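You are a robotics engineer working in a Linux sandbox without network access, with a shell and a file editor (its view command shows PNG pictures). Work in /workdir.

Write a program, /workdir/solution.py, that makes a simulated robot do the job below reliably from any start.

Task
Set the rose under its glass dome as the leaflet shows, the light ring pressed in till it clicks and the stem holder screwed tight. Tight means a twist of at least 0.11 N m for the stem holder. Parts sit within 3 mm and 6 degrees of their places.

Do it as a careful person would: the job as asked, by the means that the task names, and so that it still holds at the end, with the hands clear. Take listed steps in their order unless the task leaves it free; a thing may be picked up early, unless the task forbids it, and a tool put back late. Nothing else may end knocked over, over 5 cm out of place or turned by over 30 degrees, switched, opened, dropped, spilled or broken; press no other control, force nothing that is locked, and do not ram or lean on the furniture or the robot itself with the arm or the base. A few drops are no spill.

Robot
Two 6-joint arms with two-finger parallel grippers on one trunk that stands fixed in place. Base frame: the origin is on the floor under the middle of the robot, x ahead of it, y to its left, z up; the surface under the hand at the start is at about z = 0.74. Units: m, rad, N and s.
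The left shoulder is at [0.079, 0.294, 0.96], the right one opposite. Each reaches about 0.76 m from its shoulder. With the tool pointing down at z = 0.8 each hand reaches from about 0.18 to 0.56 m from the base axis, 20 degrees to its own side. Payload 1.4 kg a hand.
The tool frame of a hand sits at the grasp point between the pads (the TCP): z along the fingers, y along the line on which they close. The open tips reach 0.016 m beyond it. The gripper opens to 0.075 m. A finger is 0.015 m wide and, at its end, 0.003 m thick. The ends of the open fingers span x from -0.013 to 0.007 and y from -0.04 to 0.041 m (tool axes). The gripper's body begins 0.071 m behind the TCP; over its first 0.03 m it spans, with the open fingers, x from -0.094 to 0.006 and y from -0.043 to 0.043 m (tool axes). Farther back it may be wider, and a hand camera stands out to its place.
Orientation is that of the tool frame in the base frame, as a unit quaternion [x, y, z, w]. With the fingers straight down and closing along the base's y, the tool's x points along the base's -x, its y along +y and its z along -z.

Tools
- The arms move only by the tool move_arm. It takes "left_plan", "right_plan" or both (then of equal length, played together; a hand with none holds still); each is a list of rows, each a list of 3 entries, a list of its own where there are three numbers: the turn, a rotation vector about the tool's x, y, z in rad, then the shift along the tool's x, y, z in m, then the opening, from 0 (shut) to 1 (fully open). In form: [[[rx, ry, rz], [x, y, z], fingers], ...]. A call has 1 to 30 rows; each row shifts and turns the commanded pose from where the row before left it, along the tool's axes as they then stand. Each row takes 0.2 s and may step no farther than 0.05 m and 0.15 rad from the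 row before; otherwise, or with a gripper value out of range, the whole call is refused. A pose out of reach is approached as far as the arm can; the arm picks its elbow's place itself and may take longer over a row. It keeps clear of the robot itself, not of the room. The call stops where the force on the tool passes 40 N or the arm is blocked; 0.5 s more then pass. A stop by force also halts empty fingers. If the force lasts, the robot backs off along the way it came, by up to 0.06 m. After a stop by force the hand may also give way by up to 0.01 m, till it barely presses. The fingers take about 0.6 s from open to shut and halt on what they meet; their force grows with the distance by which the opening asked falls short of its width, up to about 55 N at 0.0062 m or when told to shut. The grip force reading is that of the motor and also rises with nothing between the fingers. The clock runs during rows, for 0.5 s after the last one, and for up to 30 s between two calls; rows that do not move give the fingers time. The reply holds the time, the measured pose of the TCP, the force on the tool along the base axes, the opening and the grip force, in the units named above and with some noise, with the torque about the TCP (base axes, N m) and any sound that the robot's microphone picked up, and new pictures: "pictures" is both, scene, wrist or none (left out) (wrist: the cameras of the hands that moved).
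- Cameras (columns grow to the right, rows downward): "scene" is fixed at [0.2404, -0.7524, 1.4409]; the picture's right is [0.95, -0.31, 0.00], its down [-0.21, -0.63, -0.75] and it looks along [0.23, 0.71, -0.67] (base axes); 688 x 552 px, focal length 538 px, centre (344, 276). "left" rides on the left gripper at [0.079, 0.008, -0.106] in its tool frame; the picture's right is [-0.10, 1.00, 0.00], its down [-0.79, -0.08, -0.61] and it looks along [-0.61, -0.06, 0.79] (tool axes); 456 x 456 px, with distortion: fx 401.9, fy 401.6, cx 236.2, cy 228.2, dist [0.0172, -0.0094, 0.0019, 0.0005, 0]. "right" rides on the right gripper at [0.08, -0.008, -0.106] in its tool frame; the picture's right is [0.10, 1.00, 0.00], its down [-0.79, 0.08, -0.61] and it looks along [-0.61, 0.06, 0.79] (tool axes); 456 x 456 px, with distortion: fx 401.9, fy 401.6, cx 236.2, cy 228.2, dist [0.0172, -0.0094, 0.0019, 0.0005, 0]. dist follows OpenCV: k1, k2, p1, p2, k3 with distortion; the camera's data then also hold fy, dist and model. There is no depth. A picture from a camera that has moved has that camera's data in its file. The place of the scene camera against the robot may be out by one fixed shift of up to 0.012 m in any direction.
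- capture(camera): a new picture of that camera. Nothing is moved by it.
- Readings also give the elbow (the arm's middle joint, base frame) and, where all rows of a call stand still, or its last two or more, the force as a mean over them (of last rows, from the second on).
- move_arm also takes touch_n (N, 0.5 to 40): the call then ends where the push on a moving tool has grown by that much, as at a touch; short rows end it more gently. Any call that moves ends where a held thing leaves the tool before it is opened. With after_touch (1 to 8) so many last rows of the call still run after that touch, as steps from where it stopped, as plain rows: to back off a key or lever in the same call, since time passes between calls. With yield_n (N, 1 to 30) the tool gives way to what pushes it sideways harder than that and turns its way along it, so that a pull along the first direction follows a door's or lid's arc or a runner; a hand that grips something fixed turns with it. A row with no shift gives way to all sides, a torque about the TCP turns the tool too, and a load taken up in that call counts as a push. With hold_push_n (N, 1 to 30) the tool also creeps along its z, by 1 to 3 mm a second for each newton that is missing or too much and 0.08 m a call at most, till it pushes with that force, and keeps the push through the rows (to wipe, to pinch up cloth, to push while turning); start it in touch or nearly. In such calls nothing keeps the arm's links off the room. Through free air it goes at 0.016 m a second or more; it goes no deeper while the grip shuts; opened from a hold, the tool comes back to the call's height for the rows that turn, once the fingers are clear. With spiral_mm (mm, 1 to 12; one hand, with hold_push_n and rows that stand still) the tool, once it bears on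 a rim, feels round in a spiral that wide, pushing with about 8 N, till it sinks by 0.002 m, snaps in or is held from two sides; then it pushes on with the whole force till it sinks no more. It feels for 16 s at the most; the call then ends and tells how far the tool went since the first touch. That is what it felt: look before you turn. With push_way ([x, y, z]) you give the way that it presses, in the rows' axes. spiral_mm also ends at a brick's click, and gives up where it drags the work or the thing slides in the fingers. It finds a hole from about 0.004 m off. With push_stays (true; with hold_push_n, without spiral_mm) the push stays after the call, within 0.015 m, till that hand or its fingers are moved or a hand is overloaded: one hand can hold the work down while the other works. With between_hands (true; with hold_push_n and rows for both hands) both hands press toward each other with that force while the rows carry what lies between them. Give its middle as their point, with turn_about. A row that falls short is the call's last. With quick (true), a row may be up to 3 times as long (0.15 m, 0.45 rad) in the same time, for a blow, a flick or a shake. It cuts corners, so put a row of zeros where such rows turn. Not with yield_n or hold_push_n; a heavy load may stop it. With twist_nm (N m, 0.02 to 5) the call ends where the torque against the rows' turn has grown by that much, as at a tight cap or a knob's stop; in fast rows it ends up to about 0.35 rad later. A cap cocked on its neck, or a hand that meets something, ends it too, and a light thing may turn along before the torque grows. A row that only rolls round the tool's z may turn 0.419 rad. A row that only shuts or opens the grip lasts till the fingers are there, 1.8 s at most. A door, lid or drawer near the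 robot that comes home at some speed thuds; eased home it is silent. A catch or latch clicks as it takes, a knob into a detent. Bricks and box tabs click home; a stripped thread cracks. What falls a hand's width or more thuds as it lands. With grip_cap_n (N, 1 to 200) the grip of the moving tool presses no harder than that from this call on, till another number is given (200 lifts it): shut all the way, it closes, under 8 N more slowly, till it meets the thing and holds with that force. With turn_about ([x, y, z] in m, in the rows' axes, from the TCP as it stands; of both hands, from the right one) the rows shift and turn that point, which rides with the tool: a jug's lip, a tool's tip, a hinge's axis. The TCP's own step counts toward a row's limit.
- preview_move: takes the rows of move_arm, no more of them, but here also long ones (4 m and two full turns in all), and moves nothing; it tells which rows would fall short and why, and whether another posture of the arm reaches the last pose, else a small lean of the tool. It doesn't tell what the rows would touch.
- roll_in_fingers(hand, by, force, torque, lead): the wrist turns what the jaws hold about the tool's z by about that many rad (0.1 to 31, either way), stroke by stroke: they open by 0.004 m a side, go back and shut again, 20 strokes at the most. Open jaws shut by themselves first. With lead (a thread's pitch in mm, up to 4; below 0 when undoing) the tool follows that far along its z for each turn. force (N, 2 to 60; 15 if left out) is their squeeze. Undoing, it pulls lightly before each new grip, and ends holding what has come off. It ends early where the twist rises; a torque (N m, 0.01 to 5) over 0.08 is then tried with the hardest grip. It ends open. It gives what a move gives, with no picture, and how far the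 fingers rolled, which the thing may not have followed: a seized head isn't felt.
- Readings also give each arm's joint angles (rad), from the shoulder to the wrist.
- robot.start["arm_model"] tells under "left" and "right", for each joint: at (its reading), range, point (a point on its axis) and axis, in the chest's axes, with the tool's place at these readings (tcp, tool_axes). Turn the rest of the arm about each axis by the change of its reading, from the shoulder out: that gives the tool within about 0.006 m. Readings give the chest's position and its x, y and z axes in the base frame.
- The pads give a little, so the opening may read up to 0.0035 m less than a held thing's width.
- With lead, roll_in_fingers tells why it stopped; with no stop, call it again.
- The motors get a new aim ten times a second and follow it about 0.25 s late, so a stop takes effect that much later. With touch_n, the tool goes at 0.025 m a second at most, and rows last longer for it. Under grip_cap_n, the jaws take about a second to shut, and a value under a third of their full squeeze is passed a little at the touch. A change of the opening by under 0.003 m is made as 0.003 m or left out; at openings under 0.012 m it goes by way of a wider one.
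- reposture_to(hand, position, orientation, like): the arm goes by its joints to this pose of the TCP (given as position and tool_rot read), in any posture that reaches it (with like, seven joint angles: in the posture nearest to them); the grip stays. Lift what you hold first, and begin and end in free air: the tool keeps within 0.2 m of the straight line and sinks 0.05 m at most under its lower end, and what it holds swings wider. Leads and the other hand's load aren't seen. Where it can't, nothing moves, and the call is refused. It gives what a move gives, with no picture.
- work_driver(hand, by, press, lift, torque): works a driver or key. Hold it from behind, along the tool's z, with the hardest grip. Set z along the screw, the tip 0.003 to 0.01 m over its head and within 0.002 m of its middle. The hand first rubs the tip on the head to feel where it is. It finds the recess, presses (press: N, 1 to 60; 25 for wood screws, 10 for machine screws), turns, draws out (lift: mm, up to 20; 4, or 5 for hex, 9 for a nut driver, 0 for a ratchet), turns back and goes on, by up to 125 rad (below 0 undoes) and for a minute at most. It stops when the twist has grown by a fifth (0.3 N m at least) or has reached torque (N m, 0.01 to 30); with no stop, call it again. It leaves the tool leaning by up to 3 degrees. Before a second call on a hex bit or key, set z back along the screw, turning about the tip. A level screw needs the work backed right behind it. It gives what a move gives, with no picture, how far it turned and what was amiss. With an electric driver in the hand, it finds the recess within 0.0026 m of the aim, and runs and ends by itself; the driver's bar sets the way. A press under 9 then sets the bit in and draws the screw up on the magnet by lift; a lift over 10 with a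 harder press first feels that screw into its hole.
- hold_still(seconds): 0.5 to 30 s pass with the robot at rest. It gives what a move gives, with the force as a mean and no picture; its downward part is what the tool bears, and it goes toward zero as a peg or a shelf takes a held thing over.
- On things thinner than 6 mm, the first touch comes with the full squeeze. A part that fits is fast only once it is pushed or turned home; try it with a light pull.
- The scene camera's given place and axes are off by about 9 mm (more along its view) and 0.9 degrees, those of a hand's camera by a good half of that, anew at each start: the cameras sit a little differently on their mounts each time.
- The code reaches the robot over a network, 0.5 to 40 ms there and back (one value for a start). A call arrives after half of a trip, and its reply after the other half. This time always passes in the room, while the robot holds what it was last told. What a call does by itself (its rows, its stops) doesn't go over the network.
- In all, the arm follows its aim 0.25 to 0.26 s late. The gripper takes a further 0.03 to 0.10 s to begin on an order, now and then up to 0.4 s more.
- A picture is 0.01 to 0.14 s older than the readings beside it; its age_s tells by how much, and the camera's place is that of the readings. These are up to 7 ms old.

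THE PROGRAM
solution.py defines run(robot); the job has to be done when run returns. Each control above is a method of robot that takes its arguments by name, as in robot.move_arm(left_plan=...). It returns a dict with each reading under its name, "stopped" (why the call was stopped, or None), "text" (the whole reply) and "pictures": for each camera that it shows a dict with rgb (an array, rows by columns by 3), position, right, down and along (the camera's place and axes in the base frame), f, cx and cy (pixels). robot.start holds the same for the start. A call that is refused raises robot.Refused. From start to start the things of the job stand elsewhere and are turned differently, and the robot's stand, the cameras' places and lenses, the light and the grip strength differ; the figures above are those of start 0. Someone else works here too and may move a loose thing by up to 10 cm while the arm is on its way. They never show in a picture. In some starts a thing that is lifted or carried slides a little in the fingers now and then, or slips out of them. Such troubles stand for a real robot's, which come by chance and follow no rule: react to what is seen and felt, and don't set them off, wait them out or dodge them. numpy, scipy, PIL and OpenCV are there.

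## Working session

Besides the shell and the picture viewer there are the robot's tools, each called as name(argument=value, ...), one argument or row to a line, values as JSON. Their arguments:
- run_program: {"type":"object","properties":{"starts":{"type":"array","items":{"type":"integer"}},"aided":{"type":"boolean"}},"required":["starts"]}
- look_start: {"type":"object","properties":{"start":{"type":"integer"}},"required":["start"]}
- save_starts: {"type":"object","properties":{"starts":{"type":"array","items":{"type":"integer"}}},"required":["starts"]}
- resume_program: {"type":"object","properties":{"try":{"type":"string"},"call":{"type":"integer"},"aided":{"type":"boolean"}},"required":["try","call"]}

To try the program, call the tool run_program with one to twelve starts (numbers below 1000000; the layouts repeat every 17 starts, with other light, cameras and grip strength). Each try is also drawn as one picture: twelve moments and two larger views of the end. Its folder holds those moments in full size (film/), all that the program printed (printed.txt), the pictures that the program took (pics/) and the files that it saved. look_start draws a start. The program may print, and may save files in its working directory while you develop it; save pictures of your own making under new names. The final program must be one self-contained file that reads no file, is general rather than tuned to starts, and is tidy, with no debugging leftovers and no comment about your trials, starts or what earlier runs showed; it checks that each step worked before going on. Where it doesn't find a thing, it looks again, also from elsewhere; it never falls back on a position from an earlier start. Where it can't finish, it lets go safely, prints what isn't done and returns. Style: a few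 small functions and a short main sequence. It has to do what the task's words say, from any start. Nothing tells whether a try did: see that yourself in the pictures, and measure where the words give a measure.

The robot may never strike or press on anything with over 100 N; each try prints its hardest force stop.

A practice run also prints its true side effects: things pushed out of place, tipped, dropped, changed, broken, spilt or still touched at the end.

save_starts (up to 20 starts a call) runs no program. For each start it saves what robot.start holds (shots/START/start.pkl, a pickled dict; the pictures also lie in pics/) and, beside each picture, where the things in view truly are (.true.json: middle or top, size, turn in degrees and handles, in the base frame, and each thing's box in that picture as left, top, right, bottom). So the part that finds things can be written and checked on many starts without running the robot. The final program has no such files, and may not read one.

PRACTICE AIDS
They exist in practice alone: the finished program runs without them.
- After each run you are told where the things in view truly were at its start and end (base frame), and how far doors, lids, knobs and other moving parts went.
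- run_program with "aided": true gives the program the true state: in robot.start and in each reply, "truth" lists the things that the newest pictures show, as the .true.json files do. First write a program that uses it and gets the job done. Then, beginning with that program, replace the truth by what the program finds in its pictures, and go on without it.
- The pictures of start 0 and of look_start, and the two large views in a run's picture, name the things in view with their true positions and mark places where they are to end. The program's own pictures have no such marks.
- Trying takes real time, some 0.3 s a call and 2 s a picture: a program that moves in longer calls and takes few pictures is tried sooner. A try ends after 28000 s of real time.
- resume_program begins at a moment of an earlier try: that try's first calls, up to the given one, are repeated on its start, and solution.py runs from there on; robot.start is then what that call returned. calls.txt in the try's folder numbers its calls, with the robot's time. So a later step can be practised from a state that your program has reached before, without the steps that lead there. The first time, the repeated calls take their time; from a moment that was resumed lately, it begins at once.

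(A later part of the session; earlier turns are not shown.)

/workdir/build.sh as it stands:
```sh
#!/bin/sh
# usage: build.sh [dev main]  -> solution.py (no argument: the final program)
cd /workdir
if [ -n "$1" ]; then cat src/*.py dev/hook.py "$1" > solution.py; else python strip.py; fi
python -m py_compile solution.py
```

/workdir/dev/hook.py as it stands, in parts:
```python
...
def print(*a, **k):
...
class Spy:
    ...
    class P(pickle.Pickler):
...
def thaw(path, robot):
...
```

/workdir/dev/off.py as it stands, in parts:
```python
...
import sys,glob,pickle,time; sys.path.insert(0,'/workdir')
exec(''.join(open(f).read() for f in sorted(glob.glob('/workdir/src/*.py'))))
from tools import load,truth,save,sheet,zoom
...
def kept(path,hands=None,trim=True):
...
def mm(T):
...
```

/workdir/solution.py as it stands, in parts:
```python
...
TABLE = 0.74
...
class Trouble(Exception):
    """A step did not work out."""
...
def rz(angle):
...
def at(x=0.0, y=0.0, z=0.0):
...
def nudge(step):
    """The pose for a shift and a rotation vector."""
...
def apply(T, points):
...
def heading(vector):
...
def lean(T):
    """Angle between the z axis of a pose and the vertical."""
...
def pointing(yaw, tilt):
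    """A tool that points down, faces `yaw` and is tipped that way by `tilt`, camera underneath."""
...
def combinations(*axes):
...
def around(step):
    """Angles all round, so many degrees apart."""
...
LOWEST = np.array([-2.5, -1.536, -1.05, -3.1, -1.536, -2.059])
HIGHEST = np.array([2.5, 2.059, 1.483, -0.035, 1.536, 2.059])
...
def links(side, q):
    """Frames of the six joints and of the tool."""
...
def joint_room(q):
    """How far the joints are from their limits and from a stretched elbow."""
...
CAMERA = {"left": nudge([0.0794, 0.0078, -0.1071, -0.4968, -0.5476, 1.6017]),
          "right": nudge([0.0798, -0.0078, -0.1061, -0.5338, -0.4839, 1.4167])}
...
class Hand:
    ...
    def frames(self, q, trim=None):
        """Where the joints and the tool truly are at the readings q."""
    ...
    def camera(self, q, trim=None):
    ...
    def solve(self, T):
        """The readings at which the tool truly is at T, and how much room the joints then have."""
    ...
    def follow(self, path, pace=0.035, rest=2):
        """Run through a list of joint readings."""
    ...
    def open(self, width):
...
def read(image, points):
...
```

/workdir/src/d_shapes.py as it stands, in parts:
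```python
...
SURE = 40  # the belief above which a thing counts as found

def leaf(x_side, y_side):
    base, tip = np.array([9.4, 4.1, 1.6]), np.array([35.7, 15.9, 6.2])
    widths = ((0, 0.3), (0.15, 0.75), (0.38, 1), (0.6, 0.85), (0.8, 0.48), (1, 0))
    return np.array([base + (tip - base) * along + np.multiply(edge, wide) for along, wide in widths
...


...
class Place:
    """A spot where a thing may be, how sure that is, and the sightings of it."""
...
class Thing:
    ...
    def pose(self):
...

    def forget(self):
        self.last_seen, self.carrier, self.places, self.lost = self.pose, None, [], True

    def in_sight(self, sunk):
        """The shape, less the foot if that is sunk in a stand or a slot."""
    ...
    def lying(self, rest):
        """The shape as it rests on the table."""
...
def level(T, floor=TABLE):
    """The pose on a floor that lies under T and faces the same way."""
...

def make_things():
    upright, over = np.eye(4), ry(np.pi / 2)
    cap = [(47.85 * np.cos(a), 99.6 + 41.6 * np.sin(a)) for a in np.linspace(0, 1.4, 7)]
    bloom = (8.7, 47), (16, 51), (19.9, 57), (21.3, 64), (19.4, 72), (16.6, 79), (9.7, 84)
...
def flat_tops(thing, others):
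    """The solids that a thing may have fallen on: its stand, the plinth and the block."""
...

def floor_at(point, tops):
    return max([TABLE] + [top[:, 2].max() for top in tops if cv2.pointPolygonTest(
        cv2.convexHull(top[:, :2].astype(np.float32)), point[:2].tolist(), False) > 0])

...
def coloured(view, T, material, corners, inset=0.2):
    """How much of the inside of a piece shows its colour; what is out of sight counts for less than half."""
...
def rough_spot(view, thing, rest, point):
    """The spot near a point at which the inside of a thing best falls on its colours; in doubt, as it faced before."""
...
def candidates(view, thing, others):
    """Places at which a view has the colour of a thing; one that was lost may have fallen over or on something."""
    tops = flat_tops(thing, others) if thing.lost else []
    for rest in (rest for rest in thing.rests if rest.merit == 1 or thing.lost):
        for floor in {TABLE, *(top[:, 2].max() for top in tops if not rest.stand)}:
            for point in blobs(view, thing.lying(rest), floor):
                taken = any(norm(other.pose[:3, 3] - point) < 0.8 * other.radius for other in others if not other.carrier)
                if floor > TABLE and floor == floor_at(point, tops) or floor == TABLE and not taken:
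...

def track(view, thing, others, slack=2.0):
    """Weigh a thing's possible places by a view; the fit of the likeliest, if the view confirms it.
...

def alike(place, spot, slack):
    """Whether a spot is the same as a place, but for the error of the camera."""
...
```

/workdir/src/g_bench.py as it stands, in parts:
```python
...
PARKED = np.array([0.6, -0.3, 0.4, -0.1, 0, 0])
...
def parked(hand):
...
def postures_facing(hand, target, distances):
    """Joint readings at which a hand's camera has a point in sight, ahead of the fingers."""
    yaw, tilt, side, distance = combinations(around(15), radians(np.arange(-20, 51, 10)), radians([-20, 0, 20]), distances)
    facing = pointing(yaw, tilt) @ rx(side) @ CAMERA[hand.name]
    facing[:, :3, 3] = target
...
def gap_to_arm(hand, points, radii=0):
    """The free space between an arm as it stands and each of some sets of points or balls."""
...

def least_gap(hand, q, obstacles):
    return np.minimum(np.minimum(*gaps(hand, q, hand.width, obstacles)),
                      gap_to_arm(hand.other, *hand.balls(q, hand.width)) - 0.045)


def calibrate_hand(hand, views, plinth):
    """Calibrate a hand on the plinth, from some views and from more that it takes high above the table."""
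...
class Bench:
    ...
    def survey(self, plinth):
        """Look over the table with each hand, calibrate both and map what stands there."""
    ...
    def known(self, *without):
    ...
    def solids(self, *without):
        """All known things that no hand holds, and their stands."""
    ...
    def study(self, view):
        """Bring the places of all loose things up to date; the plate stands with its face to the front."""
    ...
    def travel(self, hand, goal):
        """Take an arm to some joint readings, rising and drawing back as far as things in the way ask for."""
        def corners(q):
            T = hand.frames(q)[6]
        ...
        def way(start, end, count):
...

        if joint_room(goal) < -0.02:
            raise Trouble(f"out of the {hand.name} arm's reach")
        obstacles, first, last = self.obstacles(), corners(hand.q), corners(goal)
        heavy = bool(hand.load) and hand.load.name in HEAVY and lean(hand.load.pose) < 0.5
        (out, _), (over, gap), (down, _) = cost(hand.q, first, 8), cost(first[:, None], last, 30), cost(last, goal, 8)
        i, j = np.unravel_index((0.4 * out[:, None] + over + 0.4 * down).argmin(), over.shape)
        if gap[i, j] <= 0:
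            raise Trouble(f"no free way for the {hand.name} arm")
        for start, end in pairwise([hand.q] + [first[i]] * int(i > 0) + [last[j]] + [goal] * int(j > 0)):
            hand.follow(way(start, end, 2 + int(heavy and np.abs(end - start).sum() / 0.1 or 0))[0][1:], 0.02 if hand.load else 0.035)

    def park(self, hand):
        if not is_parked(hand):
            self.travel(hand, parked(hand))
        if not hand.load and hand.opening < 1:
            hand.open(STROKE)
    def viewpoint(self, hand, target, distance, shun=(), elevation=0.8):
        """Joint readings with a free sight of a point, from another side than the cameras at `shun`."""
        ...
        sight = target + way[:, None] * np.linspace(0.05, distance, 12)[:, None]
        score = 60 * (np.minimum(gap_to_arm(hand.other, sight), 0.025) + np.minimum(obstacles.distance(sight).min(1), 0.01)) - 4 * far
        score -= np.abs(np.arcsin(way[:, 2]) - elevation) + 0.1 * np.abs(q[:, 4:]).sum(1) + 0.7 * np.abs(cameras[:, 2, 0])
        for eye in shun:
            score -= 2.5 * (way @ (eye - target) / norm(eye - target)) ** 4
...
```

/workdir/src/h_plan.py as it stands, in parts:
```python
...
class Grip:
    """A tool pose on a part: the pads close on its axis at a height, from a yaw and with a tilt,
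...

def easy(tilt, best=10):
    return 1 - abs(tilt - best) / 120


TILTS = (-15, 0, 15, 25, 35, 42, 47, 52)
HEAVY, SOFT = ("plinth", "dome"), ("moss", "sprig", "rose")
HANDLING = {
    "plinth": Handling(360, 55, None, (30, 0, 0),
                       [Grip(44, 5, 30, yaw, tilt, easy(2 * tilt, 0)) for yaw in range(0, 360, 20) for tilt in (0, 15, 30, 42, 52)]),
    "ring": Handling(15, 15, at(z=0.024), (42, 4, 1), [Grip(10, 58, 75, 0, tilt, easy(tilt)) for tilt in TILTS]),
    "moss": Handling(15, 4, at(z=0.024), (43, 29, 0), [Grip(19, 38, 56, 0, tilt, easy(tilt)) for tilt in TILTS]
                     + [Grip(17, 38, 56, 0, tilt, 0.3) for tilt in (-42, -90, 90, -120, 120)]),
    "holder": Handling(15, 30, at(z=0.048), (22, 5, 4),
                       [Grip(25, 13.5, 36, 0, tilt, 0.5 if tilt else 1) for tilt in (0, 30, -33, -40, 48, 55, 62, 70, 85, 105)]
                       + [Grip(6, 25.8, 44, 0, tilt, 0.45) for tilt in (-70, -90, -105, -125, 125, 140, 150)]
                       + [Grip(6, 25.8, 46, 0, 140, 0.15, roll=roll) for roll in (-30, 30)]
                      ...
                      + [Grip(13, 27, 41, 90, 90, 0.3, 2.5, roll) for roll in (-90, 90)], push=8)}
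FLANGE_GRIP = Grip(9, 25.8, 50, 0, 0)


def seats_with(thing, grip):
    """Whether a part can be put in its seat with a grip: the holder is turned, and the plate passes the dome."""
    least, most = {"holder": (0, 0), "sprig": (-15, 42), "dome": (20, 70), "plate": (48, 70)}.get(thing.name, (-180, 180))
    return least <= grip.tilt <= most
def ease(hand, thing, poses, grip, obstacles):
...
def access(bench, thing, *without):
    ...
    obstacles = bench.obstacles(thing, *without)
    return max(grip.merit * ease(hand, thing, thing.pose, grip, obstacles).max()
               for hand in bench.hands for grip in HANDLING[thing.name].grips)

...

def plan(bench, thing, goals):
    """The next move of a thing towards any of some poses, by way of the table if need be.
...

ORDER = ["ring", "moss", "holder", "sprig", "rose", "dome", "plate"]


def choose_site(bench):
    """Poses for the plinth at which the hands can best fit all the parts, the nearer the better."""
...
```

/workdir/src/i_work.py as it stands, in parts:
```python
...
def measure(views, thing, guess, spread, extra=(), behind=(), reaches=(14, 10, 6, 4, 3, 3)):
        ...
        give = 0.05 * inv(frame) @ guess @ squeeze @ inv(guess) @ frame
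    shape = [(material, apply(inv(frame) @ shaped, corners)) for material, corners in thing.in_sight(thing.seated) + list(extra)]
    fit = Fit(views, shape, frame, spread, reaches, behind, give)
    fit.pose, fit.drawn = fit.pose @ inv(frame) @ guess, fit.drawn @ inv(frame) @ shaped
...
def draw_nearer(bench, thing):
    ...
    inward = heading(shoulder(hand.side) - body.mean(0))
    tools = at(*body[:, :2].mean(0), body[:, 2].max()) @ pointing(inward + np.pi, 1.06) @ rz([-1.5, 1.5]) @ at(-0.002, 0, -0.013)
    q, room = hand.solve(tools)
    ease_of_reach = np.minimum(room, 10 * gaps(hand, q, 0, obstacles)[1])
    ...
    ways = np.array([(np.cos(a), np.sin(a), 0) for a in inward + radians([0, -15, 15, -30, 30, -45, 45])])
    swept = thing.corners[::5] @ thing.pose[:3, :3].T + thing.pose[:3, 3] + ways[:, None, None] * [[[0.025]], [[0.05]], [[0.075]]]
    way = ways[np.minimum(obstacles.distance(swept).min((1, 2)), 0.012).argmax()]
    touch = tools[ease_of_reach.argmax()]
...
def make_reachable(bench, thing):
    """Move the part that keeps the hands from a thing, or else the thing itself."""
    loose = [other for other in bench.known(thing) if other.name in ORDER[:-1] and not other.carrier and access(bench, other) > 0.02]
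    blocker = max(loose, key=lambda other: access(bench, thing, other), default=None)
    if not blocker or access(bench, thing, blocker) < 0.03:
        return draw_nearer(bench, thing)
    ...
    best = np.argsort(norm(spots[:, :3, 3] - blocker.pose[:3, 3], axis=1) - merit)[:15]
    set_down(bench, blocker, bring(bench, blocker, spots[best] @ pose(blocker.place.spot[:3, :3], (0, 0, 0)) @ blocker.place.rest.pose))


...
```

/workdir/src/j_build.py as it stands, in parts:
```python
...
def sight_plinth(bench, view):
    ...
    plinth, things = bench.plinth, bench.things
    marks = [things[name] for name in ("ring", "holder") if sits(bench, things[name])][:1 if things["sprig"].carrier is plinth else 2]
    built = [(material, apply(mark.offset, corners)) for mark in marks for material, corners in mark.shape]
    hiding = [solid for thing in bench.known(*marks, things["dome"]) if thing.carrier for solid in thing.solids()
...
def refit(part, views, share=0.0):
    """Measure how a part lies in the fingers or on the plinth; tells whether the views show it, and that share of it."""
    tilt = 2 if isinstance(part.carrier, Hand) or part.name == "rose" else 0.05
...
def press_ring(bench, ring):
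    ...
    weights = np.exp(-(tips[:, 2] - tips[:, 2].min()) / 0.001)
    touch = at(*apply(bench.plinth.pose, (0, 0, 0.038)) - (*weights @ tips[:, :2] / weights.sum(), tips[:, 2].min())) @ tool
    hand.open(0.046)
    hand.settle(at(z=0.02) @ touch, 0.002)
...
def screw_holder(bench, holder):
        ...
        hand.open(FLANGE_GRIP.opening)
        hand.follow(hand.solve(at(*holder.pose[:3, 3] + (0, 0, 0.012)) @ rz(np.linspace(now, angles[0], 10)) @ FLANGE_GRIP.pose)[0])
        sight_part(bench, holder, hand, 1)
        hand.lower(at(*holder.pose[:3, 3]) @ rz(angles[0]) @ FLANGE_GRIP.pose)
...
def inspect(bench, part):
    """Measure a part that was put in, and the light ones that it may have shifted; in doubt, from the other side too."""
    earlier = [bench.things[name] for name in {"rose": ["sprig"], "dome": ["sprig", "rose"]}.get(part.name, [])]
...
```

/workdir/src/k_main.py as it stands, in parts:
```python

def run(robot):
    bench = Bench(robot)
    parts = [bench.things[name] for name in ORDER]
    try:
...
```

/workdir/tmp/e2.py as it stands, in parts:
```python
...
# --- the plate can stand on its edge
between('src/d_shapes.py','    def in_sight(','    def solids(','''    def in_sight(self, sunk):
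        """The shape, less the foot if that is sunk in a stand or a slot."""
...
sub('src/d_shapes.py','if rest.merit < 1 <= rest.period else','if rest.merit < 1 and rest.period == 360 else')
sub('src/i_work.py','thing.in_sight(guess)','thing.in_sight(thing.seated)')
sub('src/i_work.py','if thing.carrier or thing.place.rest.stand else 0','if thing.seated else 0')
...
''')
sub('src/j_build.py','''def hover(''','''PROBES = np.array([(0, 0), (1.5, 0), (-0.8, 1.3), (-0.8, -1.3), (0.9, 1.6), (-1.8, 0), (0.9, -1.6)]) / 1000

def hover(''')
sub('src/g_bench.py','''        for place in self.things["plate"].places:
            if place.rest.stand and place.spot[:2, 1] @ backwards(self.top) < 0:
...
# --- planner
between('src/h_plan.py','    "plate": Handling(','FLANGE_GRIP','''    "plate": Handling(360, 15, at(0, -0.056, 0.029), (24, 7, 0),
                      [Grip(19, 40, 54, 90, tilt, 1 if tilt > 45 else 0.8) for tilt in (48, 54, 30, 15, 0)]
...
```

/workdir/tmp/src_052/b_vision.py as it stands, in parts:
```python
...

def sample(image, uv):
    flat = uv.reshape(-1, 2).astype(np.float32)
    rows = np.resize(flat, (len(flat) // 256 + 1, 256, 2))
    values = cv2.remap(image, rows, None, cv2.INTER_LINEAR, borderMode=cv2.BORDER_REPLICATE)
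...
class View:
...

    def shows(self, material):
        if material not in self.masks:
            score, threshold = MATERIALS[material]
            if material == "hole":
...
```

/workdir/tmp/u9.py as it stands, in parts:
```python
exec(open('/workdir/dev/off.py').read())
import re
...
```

```bash
cd /workdir && cp -r src tmp/src_pre_tidy && python - <<'E'
from sub import sub, between
# ---- shapes
sub('src/d_shapes.py','''    tops = flat_tops(thing, others) if thing.lost else []
''','''    tops = flat_tops(thing, others) if thing.lost else []
    loose = [other for other in others if not other.carrier]
''')
sub('src/d_shapes.py','''< 0.8 * other.radius for other in others if not other.carrier)''','''< 0.8 * other.radius for other in loose)''')
between('src/d_shapes.py','def track(view','def alike(','''def fit_lying(view, thing, others, spot, rest, slack):
    """Fit a thing that rests near a spot, behind or under other things; slack is how far off the camera may be (mm)."""
    near = norm(spot[:2, 3] - view.pose[:2, 3])
    hiding = [solid for other in others if other.name != "dome" for solid in other.solids()
              if (norm(solid[:, :2].mean(0) - view.pose[:2, 3]) < near or other.carrier is thing)
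              and solid[:, 2].max() > spot[2, 3] + 0.001]
    spread = (10 + slack, 10 + slack, slack, slack / 4, slack / 4, 12 if rest.period else 0.01)
    return Fit([view], thing.lying(rest), spot, spread, (14, 10, 6, 4, 3), hiding)


def confirms(fit):
    return fit.share > 0.55 and fit.count > 20 and fit.whole > 0.3


def fit_places(view, thing, others, slack):
    """The fit in a view of each place at which a thing may be, old or new."""
    fits = {place: fit_lying(view, thing, others, place.spot, place.rest, slack) for place in thing.places}
    for rest, point in candidates(view, thing, others):
        if not thing.lost and any(confirms(fit) and fit.share > 0.9 and norm(fit.pose[:3, 3] - point) < thing.radius
                                  for fit in fits.values()):
            continue
        spot = rough_spot(view, thing, rest, point)
        for yaw in (0, np.pi) if rest.merit < 1 and rest.period == 360 else (0,):
            fit = fit_lying(view, thing, others, spot @ rz(yaw), rest, slack)
            new = Place(level(fit.pose, point[2]), rest)
            same = [place for place in fits if place.rest is rest and alike(place, new.spot, slack)]
            if confirms(fit) and (not same or fit.count > fits[same[0]].count):
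                fits[same[0] if same else new] = fit
    return fits


def track(view, thing, others, slack=2.0):
    """Weigh a thing's possible places by a view; tells whether it confirms the likeliest."""
    fits = fit_places(view, thing, others, slack)
    for place, fit in fits.items():
        rivals = [rival for rival in fits.values() if norm(rival.pose[:2, 3] - fit.pose[:2, 3]) < thing.radius]
        if confirms(fit) and all(fit.count * fit.share > 0.97 * rival.count * rival.share for rival in rivals):
            plain = not thing.mark or coloured(view, fit.pose, *thing.lying(place.rest)[thing.mark], 0.4) > 0.58
            place.belief = max(place.belief, min(place.belief + fit.count * fit.share ** 3, 300 if plain else SURE))
            place.sightings.append(Sighting(view, fit, thing.radius))
            if plain or place.belief <= SURE:
                place.spot = level(fit.pose, place.spot[2, 3])
        elif fit.whole > 0.6:
            place.belief *= 0.25 if fit.share < 0.4 else 0.7
    ranked = sorted((place for place in fits if place.belief > 3), key=lambda place: -place.belief)
    thing.places = [place for k, place in enumerate(ranked)
                    if not any(better.rest is place.rest and alike(better, place.spot, 0) for better in ranked[:k])]
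    if thing.known:
        thing.last_seen, thing.home = thing.pose, thing.place if thing.place.rest.stand else thing.home
    return bool(thing.places) and confirms(fits[thing.place])


''')
sub('src/d_shapes.py','''def leaf(x_side, y_side):
''','''def leaf(x_side, y_side):
    """Corners of one of the sprig's four leaves."""
''')
sub('src/d_shapes.py','''def make_things():
''','''def make_things():
    """The parts with their measures, and the small block that stands among them."""
''')
sub('src/d_shapes.py','''def floor_at(point, tops):
''','''def floor_at(point, tops):
    """The height of what lies under a point: one of some tops, or the table."""
''')
sub('src/d_shapes.py','''    def forget(self):
''','''    def forget(self):
        """Count it as lost, to be searched for."""
''')
# ---- vision
sub('src/b_vision.py','''def sample(image, uv):
''','''def sample(image, uv):
    """An image's values at some points between its pixels."""
''')
sub('src/b_vision.py','''    def shows(self, material):
''','''    def shows(self, material):
        """A mask of the pixels that have a material's colour."""
''')
# ---- bench
sub('src/g_bench.py','''    yaw, tilt, side, distance = combinations(around(15), radians(np.arange(-20, 51, 10)), radians([-20, 0, 20]), distances)
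''','''    tilts, sides = radians(np.arange(-20, 51, 10)), radians([-20, 0, 20])
    yaw, tilt, side, distance = combinations(around(15), tilts, sides, distances)
''')
sub('src/g_bench.py','''def least_gap(hand, q, obstacles):
''','''def least_gap(hand, q, obstacles):
    """The free space round an arm at some joint readings, with a margin to the other arm."""
''')
sub('src/g_bench.py','''def calibrate_hand(''','''def detours(hand, q):
    """Some joint readings, and others near them at which the hand is raised, drawn back or folded in."""
    up, back = combinations((0.03, 0.07, 0.12, 0.16), (0, 0.07, 0.14))
    raised, room = hand.solve(at(-back * np.cos(q[0]), -back * np.sin(q[0]), up) @ hand.frames(q)[6])
    folded = np.clip(q + np.outer((0.3, 0.7), (0, -1, 0.5, 0, 0, 0)), LOWEST + 0.1, HIGHEST - 0.1)
    return np.vstack([q, raised[room > 0.03], folded, np.r_[q[0], PARKED[1:]], np.r_[q[0], -0.3, -0.1, -0.1, 0, 0]])


def carries_upright(hand):
    return bool(hand.load) and hand.load.name in HEAVY and lean(hand.load.pose) < 0.5


def passage(hand, start, end, count):
    """Joint readings from one posture to another that keep a heavy load upright, and whether the arm can't do so."""
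    q = np.linspace(*np.broadcast_arrays(start, end), count)
    if not carries_upright(hand):
        return q, 0
    tools = hand.frames(q)[6]
    upright = rz(heading((tools @ hand.load.offset)[..., :3, 0])) @ inv(hand.load.offset)
    upright[..., :3, 3] = tools[..., :3, 3]
    q, room = hand.solve(upright)
    return q, (room < 0.02).any(0)


def passage_cost(hand, start, end, count, obstacles):
    """What speaks against a passage (its length, tight spots, a load held high), and its least free space."""
    q, barred = passage(hand, start, end, count)
    gap, strain = least_gap(hand, q, obstacles) - barred, 0
    if hand.load:
        T = hand.frames(q)[6] @ hand.load.offset
        points = apply(T, hand.load.corners[::len(hand.load.corners) // 100 + 1])
        gap = np.minimum(gap, np.minimum(obstacles.distance(points), points[..., 2] - TABLE).min(-1))
        strain = (T[..., 2, 3] - TABLE).mean(0) * 6
    danger = np.maximum(1 - gap / 0.035, 0) ** 3 + 3 * (gap < 0.004)
    length = norm((end - start) * (1, 1, 1, 0.6, 0.5, 0.3), axis=-1)
    return length + 4 * danger.max(0) + 8 * danger.mean(0) + strain, gap.min(0)


def calibrate_hand(''')
between('src/g_bench.py','        def corners(q):','    def park(self','''        if joint_room(goal) < -0.02:
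            raise Trouble(f"out of the {hand.name} arm's reach")
        obstacles, first, last = self.obstacles(), detours(hand, hand.q), detours(hand, goal)
        out, down = passage_cost(hand, hand.q, first, 8, obstacles)[0], passage_cost(hand, last, goal, 8, obstacles)[0]
        over, gap = passage_cost(hand, first[:, None], last, 30, obstacles)
        i, j = np.unravel_index((0.4 * out[:, None] + over + 0.4 * down).argmin(), over.shape)
        if gap[i, j] <= 0:
            raise Trouble(f"no free way for the {hand.name} arm")
        corners = [hand.q] + [first[i]] * int(i > 0) + [last[j]] + [goal] * int(j > 0)
        between = 10 if carries_upright(hand) else 0
        legs = [passage(hand, a, b, 2 + int(between * np.abs(b - a).sum()))[0][1:] for a, b in pairwise(corners)]
        for leg in legs:
            hand.follow(leg, 0.02 if hand.load else 0.035)

''')
sub('src/g_bench.py','''        score = 60 * (np.minimum(gap_to_arm(hand.other, sight), 0.025) + np.minimum(obstacles.distance(sight).min(1), 0.01)) - 4 * far
        score -= np.abs(np.arcsin(way[:, 2]) - elevation) + 0.1 * np.abs(q[:, 4:]).sum(1) + 0.7 * np.abs(cameras[:, 2, 0])
''','''        clear = np.minimum(gap_to_arm(hand.other, sight), 0.025) + np.minimum(obstacles.distance(sight).min(1), 0.01)
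        awkward = 0.1 * np.abs(q[:, 4:]).sum(1) + 0.7 * np.abs(cameras[:, 2, 0])
        score = 60 * clear - 4 * far - np.abs(np.arcsin(way[:, 2]) - elevation) - awkward
''')
# ---- plan
sub('src/h_plan.py','''[Grip(44, 5, 30, yaw, tilt, easy(2 * tilt, 0)) for yaw in range(0, 360, 20) for tilt in (0, 15, 30, 42, 52)]),''',
'''[Grip(44, 5, 30, yaw, tilt, easy(2 * tilt, 0))
                        for yaw in range(0, 360, 20) for tilt in (0, 15, 30, 42, 52)]),''')
sub('src/h_plan.py','''0.5 if tilt else 1) for tilt in (0, 30, -33''','''0.5 if tilt else 1)
                        for tilt in (0, 30, -33''')
sub('src/h_plan.py','''FLANGE_GRIP = Grip(9, 25.8, 50, 0, 0)
''','''FLANGE_GRIP = Grip(9, 25.8, 50, 0, 0)
SEATING_TILTS = {"holder": (0, 0), "sprig": (-15, 42), "dome": (20, 70), "plate": (48, 70)}
''')
sub('src/h_plan.py','''{"holder": (0, 0), "sprig": (-15, 42), "dome": (20, 70), "plate": (48, 70)}.get(thing.name''','''SEATING_TILTS.get(thing.name''')
between('src/h_plan.py','def plan(bench','ORDER = [','''def all_holds(bench, thing):
    return [(hand, grip) for hand in bench.hands for grip in HANDLING[thing.name].grips]


def seating_ease(thing, holds, goals, obstacles):
    """How well each of some holds can put a thing at each of its goals."""
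    return np.array([ease(hand, thing, goals, grip, obstacles).max(-1) * seats_with(thing, grip)
                     for hand, grip in holds])


def relays(bench, thing, holds, goals, obstacles):
    """Poses at which a thing can be put down for a new grip, and how well each hold gets it to a goal by them."""
    (let_go, ends, merit), everyone = stopovers(bench, thing), all_holds(bench, thing)
    putting = np.array([ease(hand, thing, let_go, grip, obstacles).max(-1) for hand, grip in everyone]) * merit
    picking = np.array([ease(hand, thing, ends, grip, obstacles).max(-1) * grip.merit for hand, grip in everyone])
    onward = last = seating_ease(thing, everyone, goals, obstacles).max(1)
    for _ in range(2):
        value = putting * 0.15 * (picking * onward[:, None]).max(0)
        onward = np.maximum(last, value.max(1))
    return let_go, value[[everyone.index(hold) for hold in holds]]


def plan(bench, thing, goals):
    """The next move of a thing towards any of some poses, by way of the table if need be.

    Gives the hand, the grip, the poses at which the thing is taken and let go, and whether that is a goal.
    """
    handling, obstacles = HANDLING[thing.name], bench.obstacles(thing)
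    if thing.carrier in bench.hands:
        holds, taking = [(thing.carrier, thing.grip)], np.ones((1, 1))
    else:
        holds = all_holds(bench, thing)
        taking = np.array([ease(hand, thing, thing.pose, grip, obstacles) * grip.merit * 0.7 ** thing.tries[hand, grip]
                           for hand, grip in holds])
    fallen = thing.name in HEAVY and lean(thing.pose) > 0.5
    targets, worth = goals, seating_ease(thing, holds, goals, obstacles) * (not fallen)
    if (taking.max(1) * worth.max(1)).max() < 0.06:
        let_go, value = relays(bench, thing, holds, goals, obstacles)
        targets, worth = np.concatenate([goals, let_go]), np.c_[worth, value]
    total = taking.max(1)[:, None] * worth
    if not total.any():
        raise Trouble(f"no way to move the {thing.name}")
    k, target = np.unravel_index(total.argmax(), total.shape)
    hand, grip = holds[k]
    landing = targets[target] @ handling.turns[ease(hand, thing, targets[target], grip, obstacles).argmax()]
    return hand, grip, thing.pose @ handling.turns[taking[k].argmax()], landing, target < len(goals)


''')
sub('src/h_plan.py','''    return max(grip.merit * ease(hand, thing, thing.pose, grip, obstacles).max()
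               for hand in bench.hands for grip in HANDLING[thing.name].grips)''','''    return max(grip.merit * ease(hand, thing, thing.pose, grip, obstacles).max()
               for hand, grip in all_holds(bench, thing))''')
sub('src/h_plan.py','''def easy(tilt, best=10):
''','''def easy(tilt, best=10):
    """The merit of a grip by its tilt."""
''')
sub('src/h_plan.py','''ORDER = ["ring", "moss", "holder", "sprig", "rose", "dome", "plate"]


''','')
sub('src/h_plan.py','''TILTS = (-15''','''ORDER = ["ring", "moss", "holder", "sprig", "rose", "dome", "plate"]
TILTS = (-15''')
# ---- work
sub('src/i_work.py','''    shape = [(material, apply(inv(frame) @ shaped, corners)) for material, corners in thing.in_sight(thing.seated) + list(extra)]
''','''    pieces = thing.in_sight(thing.seated) + list(extra)
    shape = [(material, apply(inv(frame) @ shaped, corners)) for material, corners in pieces]
''')
sub('src/i_work.py','''    tools = at(*body[:, :2].mean(0), body[:, 2].max()) @ pointing(inward + np.pi, 1.06) @ rz([-1.5, 1.5]) @ at(-0.002, 0, -0.013)
''','''    top = at(*body[:, :2].mean(0), body[:, 2].max())
    tools = top @ pointing(inward + np.pi, 1.06) @ rz([-1.5, 1.5]) @ at(-0.002, 0, -0.013)
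''')
sub('src/i_work.py','''    swept = thing.corners[::5] @ thing.pose[:3, :3].T + thing.pose[:3, 3] + ways[:, None, None] * [[[0.025]], [[0.05]], [[0.075]]]
''','''    swept = apply(thing.pose, thing.corners[::5]) + ways[:, None, None] * [[[0.025]], [[0.05]], [[0.075]]]
''')
sub('src/i_work.py','''    loose = [other for other in bench.known(thing) if other.name in ORDER[:-1] and not other.carrier and access(bench, other) > 0.02]
''','''    loose = [other for other in bench.known(thing)
             if other.name in ORDER[:-1] and not other.carrier and access(bench, other) > 0.02]
''')
sub('src/i_work.py','''    set_down(bench, blocker, bring(bench, blocker, spots[best] @ pose(blocker.place.spot[:3, :3], (0, 0, 0)) @ blocker.place.rest.pose))
''','''    goals = spots[best] @ pose(blocker.place.spot[:3, :3], (0, 0, 0)) @ blocker.place.rest.pose
    set_down(bench, blocker, bring(bench, blocker, goals))
''')
# ---- build
sub('src/j_build.py','''    marks = [things[name] for name in ("ring", "holder") if sits(bench, things[name])][:1 if things["sprig"].carrier is plinth else 2]
''','''    names = ["ring"] if things["sprig"].carrier is plinth else ["ring", "holder"]
    marks = [things[name] for name in names if sits(bench, things[name])]
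''')
sub('src/j_build.py','''"""Measure how a part lies in the fingers or on the plinth; tells whether the views show it, and that share of it."""''','''"""Measure how a part lies in the fingers or on the plinth; tells whether the views show that share of it."""''')
sub('src/j_build.py','''    touch = at(*apply(bench.plinth.pose, (0, 0, 0.038)) - (*weights @ tips[:, :2] / weights.sum(), tips[:, 2].min())) @ tool
''','''    lowest = np.r_[weights @ tips[:, :2] / weights.sum(), tips[:, 2].min()]
    touch = at(*apply(bench.plinth.pose, (0, 0, 0.038)) - lowest) @ tool
''')
sub('src/j_build.py','''        hand.follow(hand.solve(at(*holder.pose[:3, 3] + (0, 0, 0.012)) @ rz(np.linspace(now, angles[0], 10)) @ FLANGE_GRIP.pose)[0])
''','''        back = at(*holder.pose[:3, 3] + (0, 0, 0.012)) @ rz(np.linspace(now, angles[0], 10)) @ FLANGE_GRIP.pose
        hand.follow(hand.solve(back)[0])
''')
sub('src/j_build.py','''"""Measure a part that was put in, and the light ones that it may have shifted; in doubt, from the other side too."""''','''"""Measure a part that was put in and the light ones that it may have shifted; in doubt, from both sides."""''')
sub('src/k_main.py','''def run(robot):
''','''def run(robot):
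    """Map the table, stand the plinth within reach, and build in the parts in the leaflet's order."""
''')
E
cat > tmp/calib_new.txt <<'E'
def trim_misses(hand, trim, places, spots):
    """How far a hand's sightings are from some spots under a trim, and how unlikely that trim is."""
    misses, pairs = [], [(k, s) for k, place in enumerate(places) for s in place.sightings if s.hand is hand]
    if pairs:
        index, sightings = map(list, zip(*pairs))
        seen = hand.camera(np.array([s.q for s in sightings]), trim) @ [s.seen for s in sightings]
        periods = radians([places[k].rest.period or 1e-3 for k in index])
        misses.append(weighted_misses(inv(seen) @ spots[index], sightings, periods))
    if hand.finger_sights:
        seen = CAMERA[hand.name] @ nudge(trim[9:]) @ [s.seen for s in hand.finger_sights]
        misses.append(weighted_misses(inv(seen), hand.finger_sights))
    drift = hand.frames(hand.first, trim)[6] - links(hand.side, hand.first)[6]
    return misses, [trim / TRIM_SPREAD, drift[:3, 3] / 0.006]


def calibrate(hands, places):
    """Find the trims of the hands, and the places, that best explain all sightings."""
    def unpack(x):
        px, py, yaw = x[15 * len(hands):].reshape(-1, 3).T
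        return x[:15 * len(hands)].reshape(-1, 15), at(px, py, TABLE) @ rz(yaw)

    def misses(x):
        trims, spots = unpack(x)
        seen, priors = zip(*[trim_misses(hand, trim, places, spots) for hand, trim in zip(hands, trims)])
        priors = np.concatenate(sum(priors, []) + [(x - start)[15 * len(hands):]])
        return np.concatenate(sum(seen, []) + [priors]), len(priors)

    x = start = np.concatenate([hand.trim for hand in hands]
                               + [(*place.spot[:2, 3], heading(place.spot[:3, 0])) for place in places])
    for tolerance in (30, 6, 2.5):
        miss, firm = misses(x)
        slope = np.array([(misses(x + 1e-6 * e)[0] - miss) / 1e-6 for e in np.eye(len(x))]).T
        step = np.zeros(len(x))
        for _ in range(6):
            weight = 1 / (1 + ((miss + slope @ step) / tolerance) ** 2)
            weight[-firm:] = 1
            step = -np.linalg.solve(slope.T @ (slope * weight[:, None]), slope.T @ (weight * miss))
        x = x + step
    trims, spots = unpack(x)
    for hand, trim in zip(hands, trims):
        hand.trim = trim
    for place, spot in zip(places, spots):
        place.spot = spot


E
python - <<'E'
import sys; sys.path.insert(0,'/workdir')
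from sub import between
between('src/e_calib.py','def calibrate(hands','',open('/workdir/tmp/calib_new.txt').read())
E
./build.sh && awk 'length>120{print FNR": "$0}' solution.py; wc -l solution.py
cat > tmp/v1.py <<'E'
import sys,glob
src=sys.argv[1]
exec(open('/workdir/dev/off.py').read().replace("/workdir/src/",src+"/"))
b=thaw('/workdir/runs/052_start70/survey.bench',None)
calibrate(b.hands,[t.place for t in b.known()]); print(np.r_[b.hands[0].trim,b.hands[1].trim].sum().round(7), mm(b.plinth.pose))
calibrate([b.hands[0]],[]); print(b.hands[0].trim.sum().round(7))
b=thaw('/workdir/runs/052_start70/plinth.bench',None)
for n in ORDER:
    h,g,s,l,f=plan(b,b.things[n],level(b.plinth.pose)[None]@HANDLING[n].seat); print(n,h.name,HANDLING[n].grips.index(g),mm(l).round(),f,end='; ')
for f in sorted(glob.glob('/workdir/runs/052_start70/v00[23]*.pkl'))[:6]:
    v=kept(f); b.study(v)
print([round(t.place.belief,2) for t in b.known()])
h=b.hands[1]; P=[]; h.follow=lambda path,pace=0,rest=0:P.append(np.sum(path))
b.travel(h,b.viewpoint(h,b.things['dome'].pose[:3,3],.27)); 
d=b.things['dome']; hh,g,s,l,f=plan(b,d,level(b.plinth.pose)[None]@HANDLING['dome'].seat); hh.follow=h.follow; hh.q=hh.solve(at(z=.03)@s@g.pose)[0]; d.offset=inv(g.pose); d.carrier=hh; hh.load=d; hh.other.q=parked(hh.other)
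b.travel(hh,hh.solve(at(z=.15)@l@g.pose)[0]); print(np.round(P,5).tolist())
E
python tmp/v1.py /workdir/tmp/src_pre_tidy > tmp/o1.txt 2>&1; python tmp/v1.py /workdir/src > tmp/o2.txt 2>&1; cmp tmp/o1.txt tmp/o2.txt && echo same; tail -3 tmp/o2.txt | cut -c1-400
```

```text
769:                 taken = any(norm(other.pose[:3, 3] - point) < 0.8 * other.radius for other in others if not other.carrier)
796:         for fit in (fit_at(spot @ rz(yaw), rest) for yaw in ((0, np.pi) if rest.merit < 1 and rest.period == 360 else (0,))):
1000:     yaw, tilt, side, distance = combinations(around(15), radians(np.arange(-20, 51, 10)), radians([-20, 0, 20]), distances)
1114:             folded = [np.clip(q + np.multiply(k, (0, -1, 0.5, 0, 0, 0)), LOWEST + 0.1, HIGHEST - 0.1) for k in (0.3, 0.7)]
1115:             return np.vstack([q, raised[room > 0.03], folded, np.r_[q[0], PARKED[1:]], np.r_[q[0], -0.3, -0.1, -0.1, 0, 0]])
1136:             return norm((end - start) * (1, 1, 1, 0.6, 0.5, 0.3), axis=-1) + 4 * danger.max(0) + 8 * danger.mean(0) + strain, gap.min(0)
1147:             hand.follow(way(start, end, 2 + int(heavy and np.abs(end - start).sum() / 0.1 or 0))[0][1:], 0.02 if hand.load else 0.035)
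1161:         score = 60 * (np.minimum(gap_to_arm(hand.other, sight), 0.025) + np.minimum(obstacles.distance(sight).min(1), 0.01)) - 4 * far
1162:         score -= np.abs(np.arcsin(way[:, 2]) - elevation) + 0.1 * np.abs(q[:, 4:]).sum(1) + 0.7 * np.abs(cameras[:, 2, 0])
1241:                        [Grip(44, 5, 30, yaw, tilt, easy(2 * tilt, 0)) for yaw in range(0, 360, 20) for tilt in (0, 15, 30, 42, 52)]),
1246:                        [Grip(25, 13.5, 36, 0, tilt, 0.5 if tilt else 1) for tilt in (0, 30, -33, -40, 48, 55, 62, 70, 85, 105)]
1269:     least, most = {"holder": (0, 0), "sprig": (-15, 42), "dome": (20, 70), "plate": (48, 70)}.get(thing.name, (-180, 180))
1336:         return np.array([ease(hand, thing, goals, grip, obstacles).max(-1) * seats_with(thing, grip) for hand, grip in options])
1397:     shape = [(material, apply(inv(frame) @ shaped, corners)) for material, corners in thing.in_sight(thing.seated) + list(extra)]
1510:     tools = at(*body[:, :2].mean(0), body[:, 2].max()) @ pointing(inward + np.pi, 1.06) @ rz([-1.5, 1.5]) @ at(-0.002, 0, -0.013)
1516:     swept = thing.corners[::5] @ thing.pose[:3, :3].T + thing.pose[:3, 3] + ways[:, None, None] * [[[0.025]], [[0.05]], [[0.075]]]
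1535:     loose = [other for other in bench.known(thing) if other.name in ORDER[:-1] and not other.carrier and access(bench, other) > 0.02]
1543:     set_down(bench, blocker, bring(bench, blocker, spots[best] @ pose(blocker.place.spot[:3, :3], (0, 0, 0)) @ blocker.place.rest.pose))
1569:     marks = [things[name] for name in ("ring", "holder") if sits(bench, things[name])][:1 if things["sprig"].carrier is plinth else 2]
1615:     """Measure how a part lies in the fingers or on the plinth; tells whether the views show it, and that share of it."""
1762:     touch = at(*apply(bench.plinth.pose, (0, 0, 0.038)) - (*weights @ tips[:, :2] / weights.sum(), tips[:, 2].min())) @ tool
1815:         hand.follow(hand.solve(at(*holder.pose[:3, 3] + (0, 0, 0.012)) @ rz(np.linspace(now, angles[0], 10)) @ FLANGE_GRIP.pose)[0])
1851:     """Measure a part that was put in, and the light ones that it may have shifted; in doubt, from the other side too."""
1950 solution.py
same
-0.0034828
ring right 2 [450. -91. 764.   0.   0.  25.] True; moss left 3 [450. -91. 764.   0.   0. -50.] True; holder left 14 [452. 102. 755. -54.  94.  42.] False; sprig right 10 [450. -91. 799.   0.   0.  10.] True; rose right 4 [450. -91. 800.   0.   0. 145.] True; dome right 3 [450. -91. 761.   0.   0.  25.] True; plate right 4 [ 432.   60.  740.   -0.   -0. -150.] False; [240.57, 72.5, 300, 47.93, 52.5
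[-0.39376, -12.91394, -4.28824]Traceback (most recent call last):
  File "/workdir/strip.py", line 8, in <module>
    assert not re.search(r"\b(drawn|true_rel|SPY)\b", s)
           ^^^^^^^^^^^^^^^^^^^^^^^^^^^^^^^^^^^^^^^^^^^^^
AssertionError
```

```bash
cd /workdir && sed -i 's/\\b(drawn|true_rel|SPY)\\b/\\.drawn|true_rel|SPY/' strip.py && ./build.sh && awk 'length>120{print FNR": "$0}' solution.py; wc -l solution.py; python - <<'E'
import ast,builtins,re
src=open('/workdir/solution.py').read(); t=ast.parse(src)
defined=set(dir(builtins))|{n.name for n in ast.walk(t) if isinstance(n,(ast.FunctionDef,ast.ClassDef))}|{n.id for n in ast.walk(t) if isinstance(n,ast.Name) and isinstance(n.ctx,ast.Store)}|{a.arg for n in ast.walk(t) if isinstance(n,ast.arguments) for a in n.args+n.kwonlyargs+[x for x in (n.vararg,n.kwarg) if x]}|{(a.asname or a.name) for n in ast.walk(t) if isinstance(n,(ast.Import,ast.ImportFrom)) for a in n.names}|{n.name for n in ast.walk(t) if isinstance(n,ast.ExceptHandler)}
print('undefined',{n.id for n in ast.walk(t) if isinstance(n,ast.Name) and n.id not in defined})
print('unused',[n.name for n in ast.walk(t) if isinstance(n,(ast.FunctionDef,ast.ClassDef)) and len(re.findall(r'\b'+n.name+r'\b',src))<2])
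for f in ast.walk(t):
    if isinstance(f,ast.FunctionDef):
        st={n.id for n in ast.walk(f) if isinstance(n,ast.Name) and isinstance(n.ctx,ast.Store)}|{a.arg for a in f.args.args}; ld={n.id for n in ast.walk(f) if isinstance(n,ast.Name) and isinstance(n.ctx,ast.Load)}
        if st-ld-{'_','self'}: print(f.name,st-ld-{'_','self'})
import dis,types
ns={}; exec(compile(src,'s','exec'),ns)
def walk(c):
    for i in dis.get_instructions(c):
        if i.opname=='LOAD_GLOBAL' and i.argval not in ns and not hasattr(builtins,i.argval): print('global?',c.co_name,i.argval)
    for k in c.co_consts:
        if isinstance(k,types.CodeType): walk(k)
walk(compile(src,'s','exec'))
E
./build.sh dev/full.py; mkdir -p tmp/src_055; cp src/*.py tmp/src_055
```

```text
2010 solution.py
undefined set()
unused []
```

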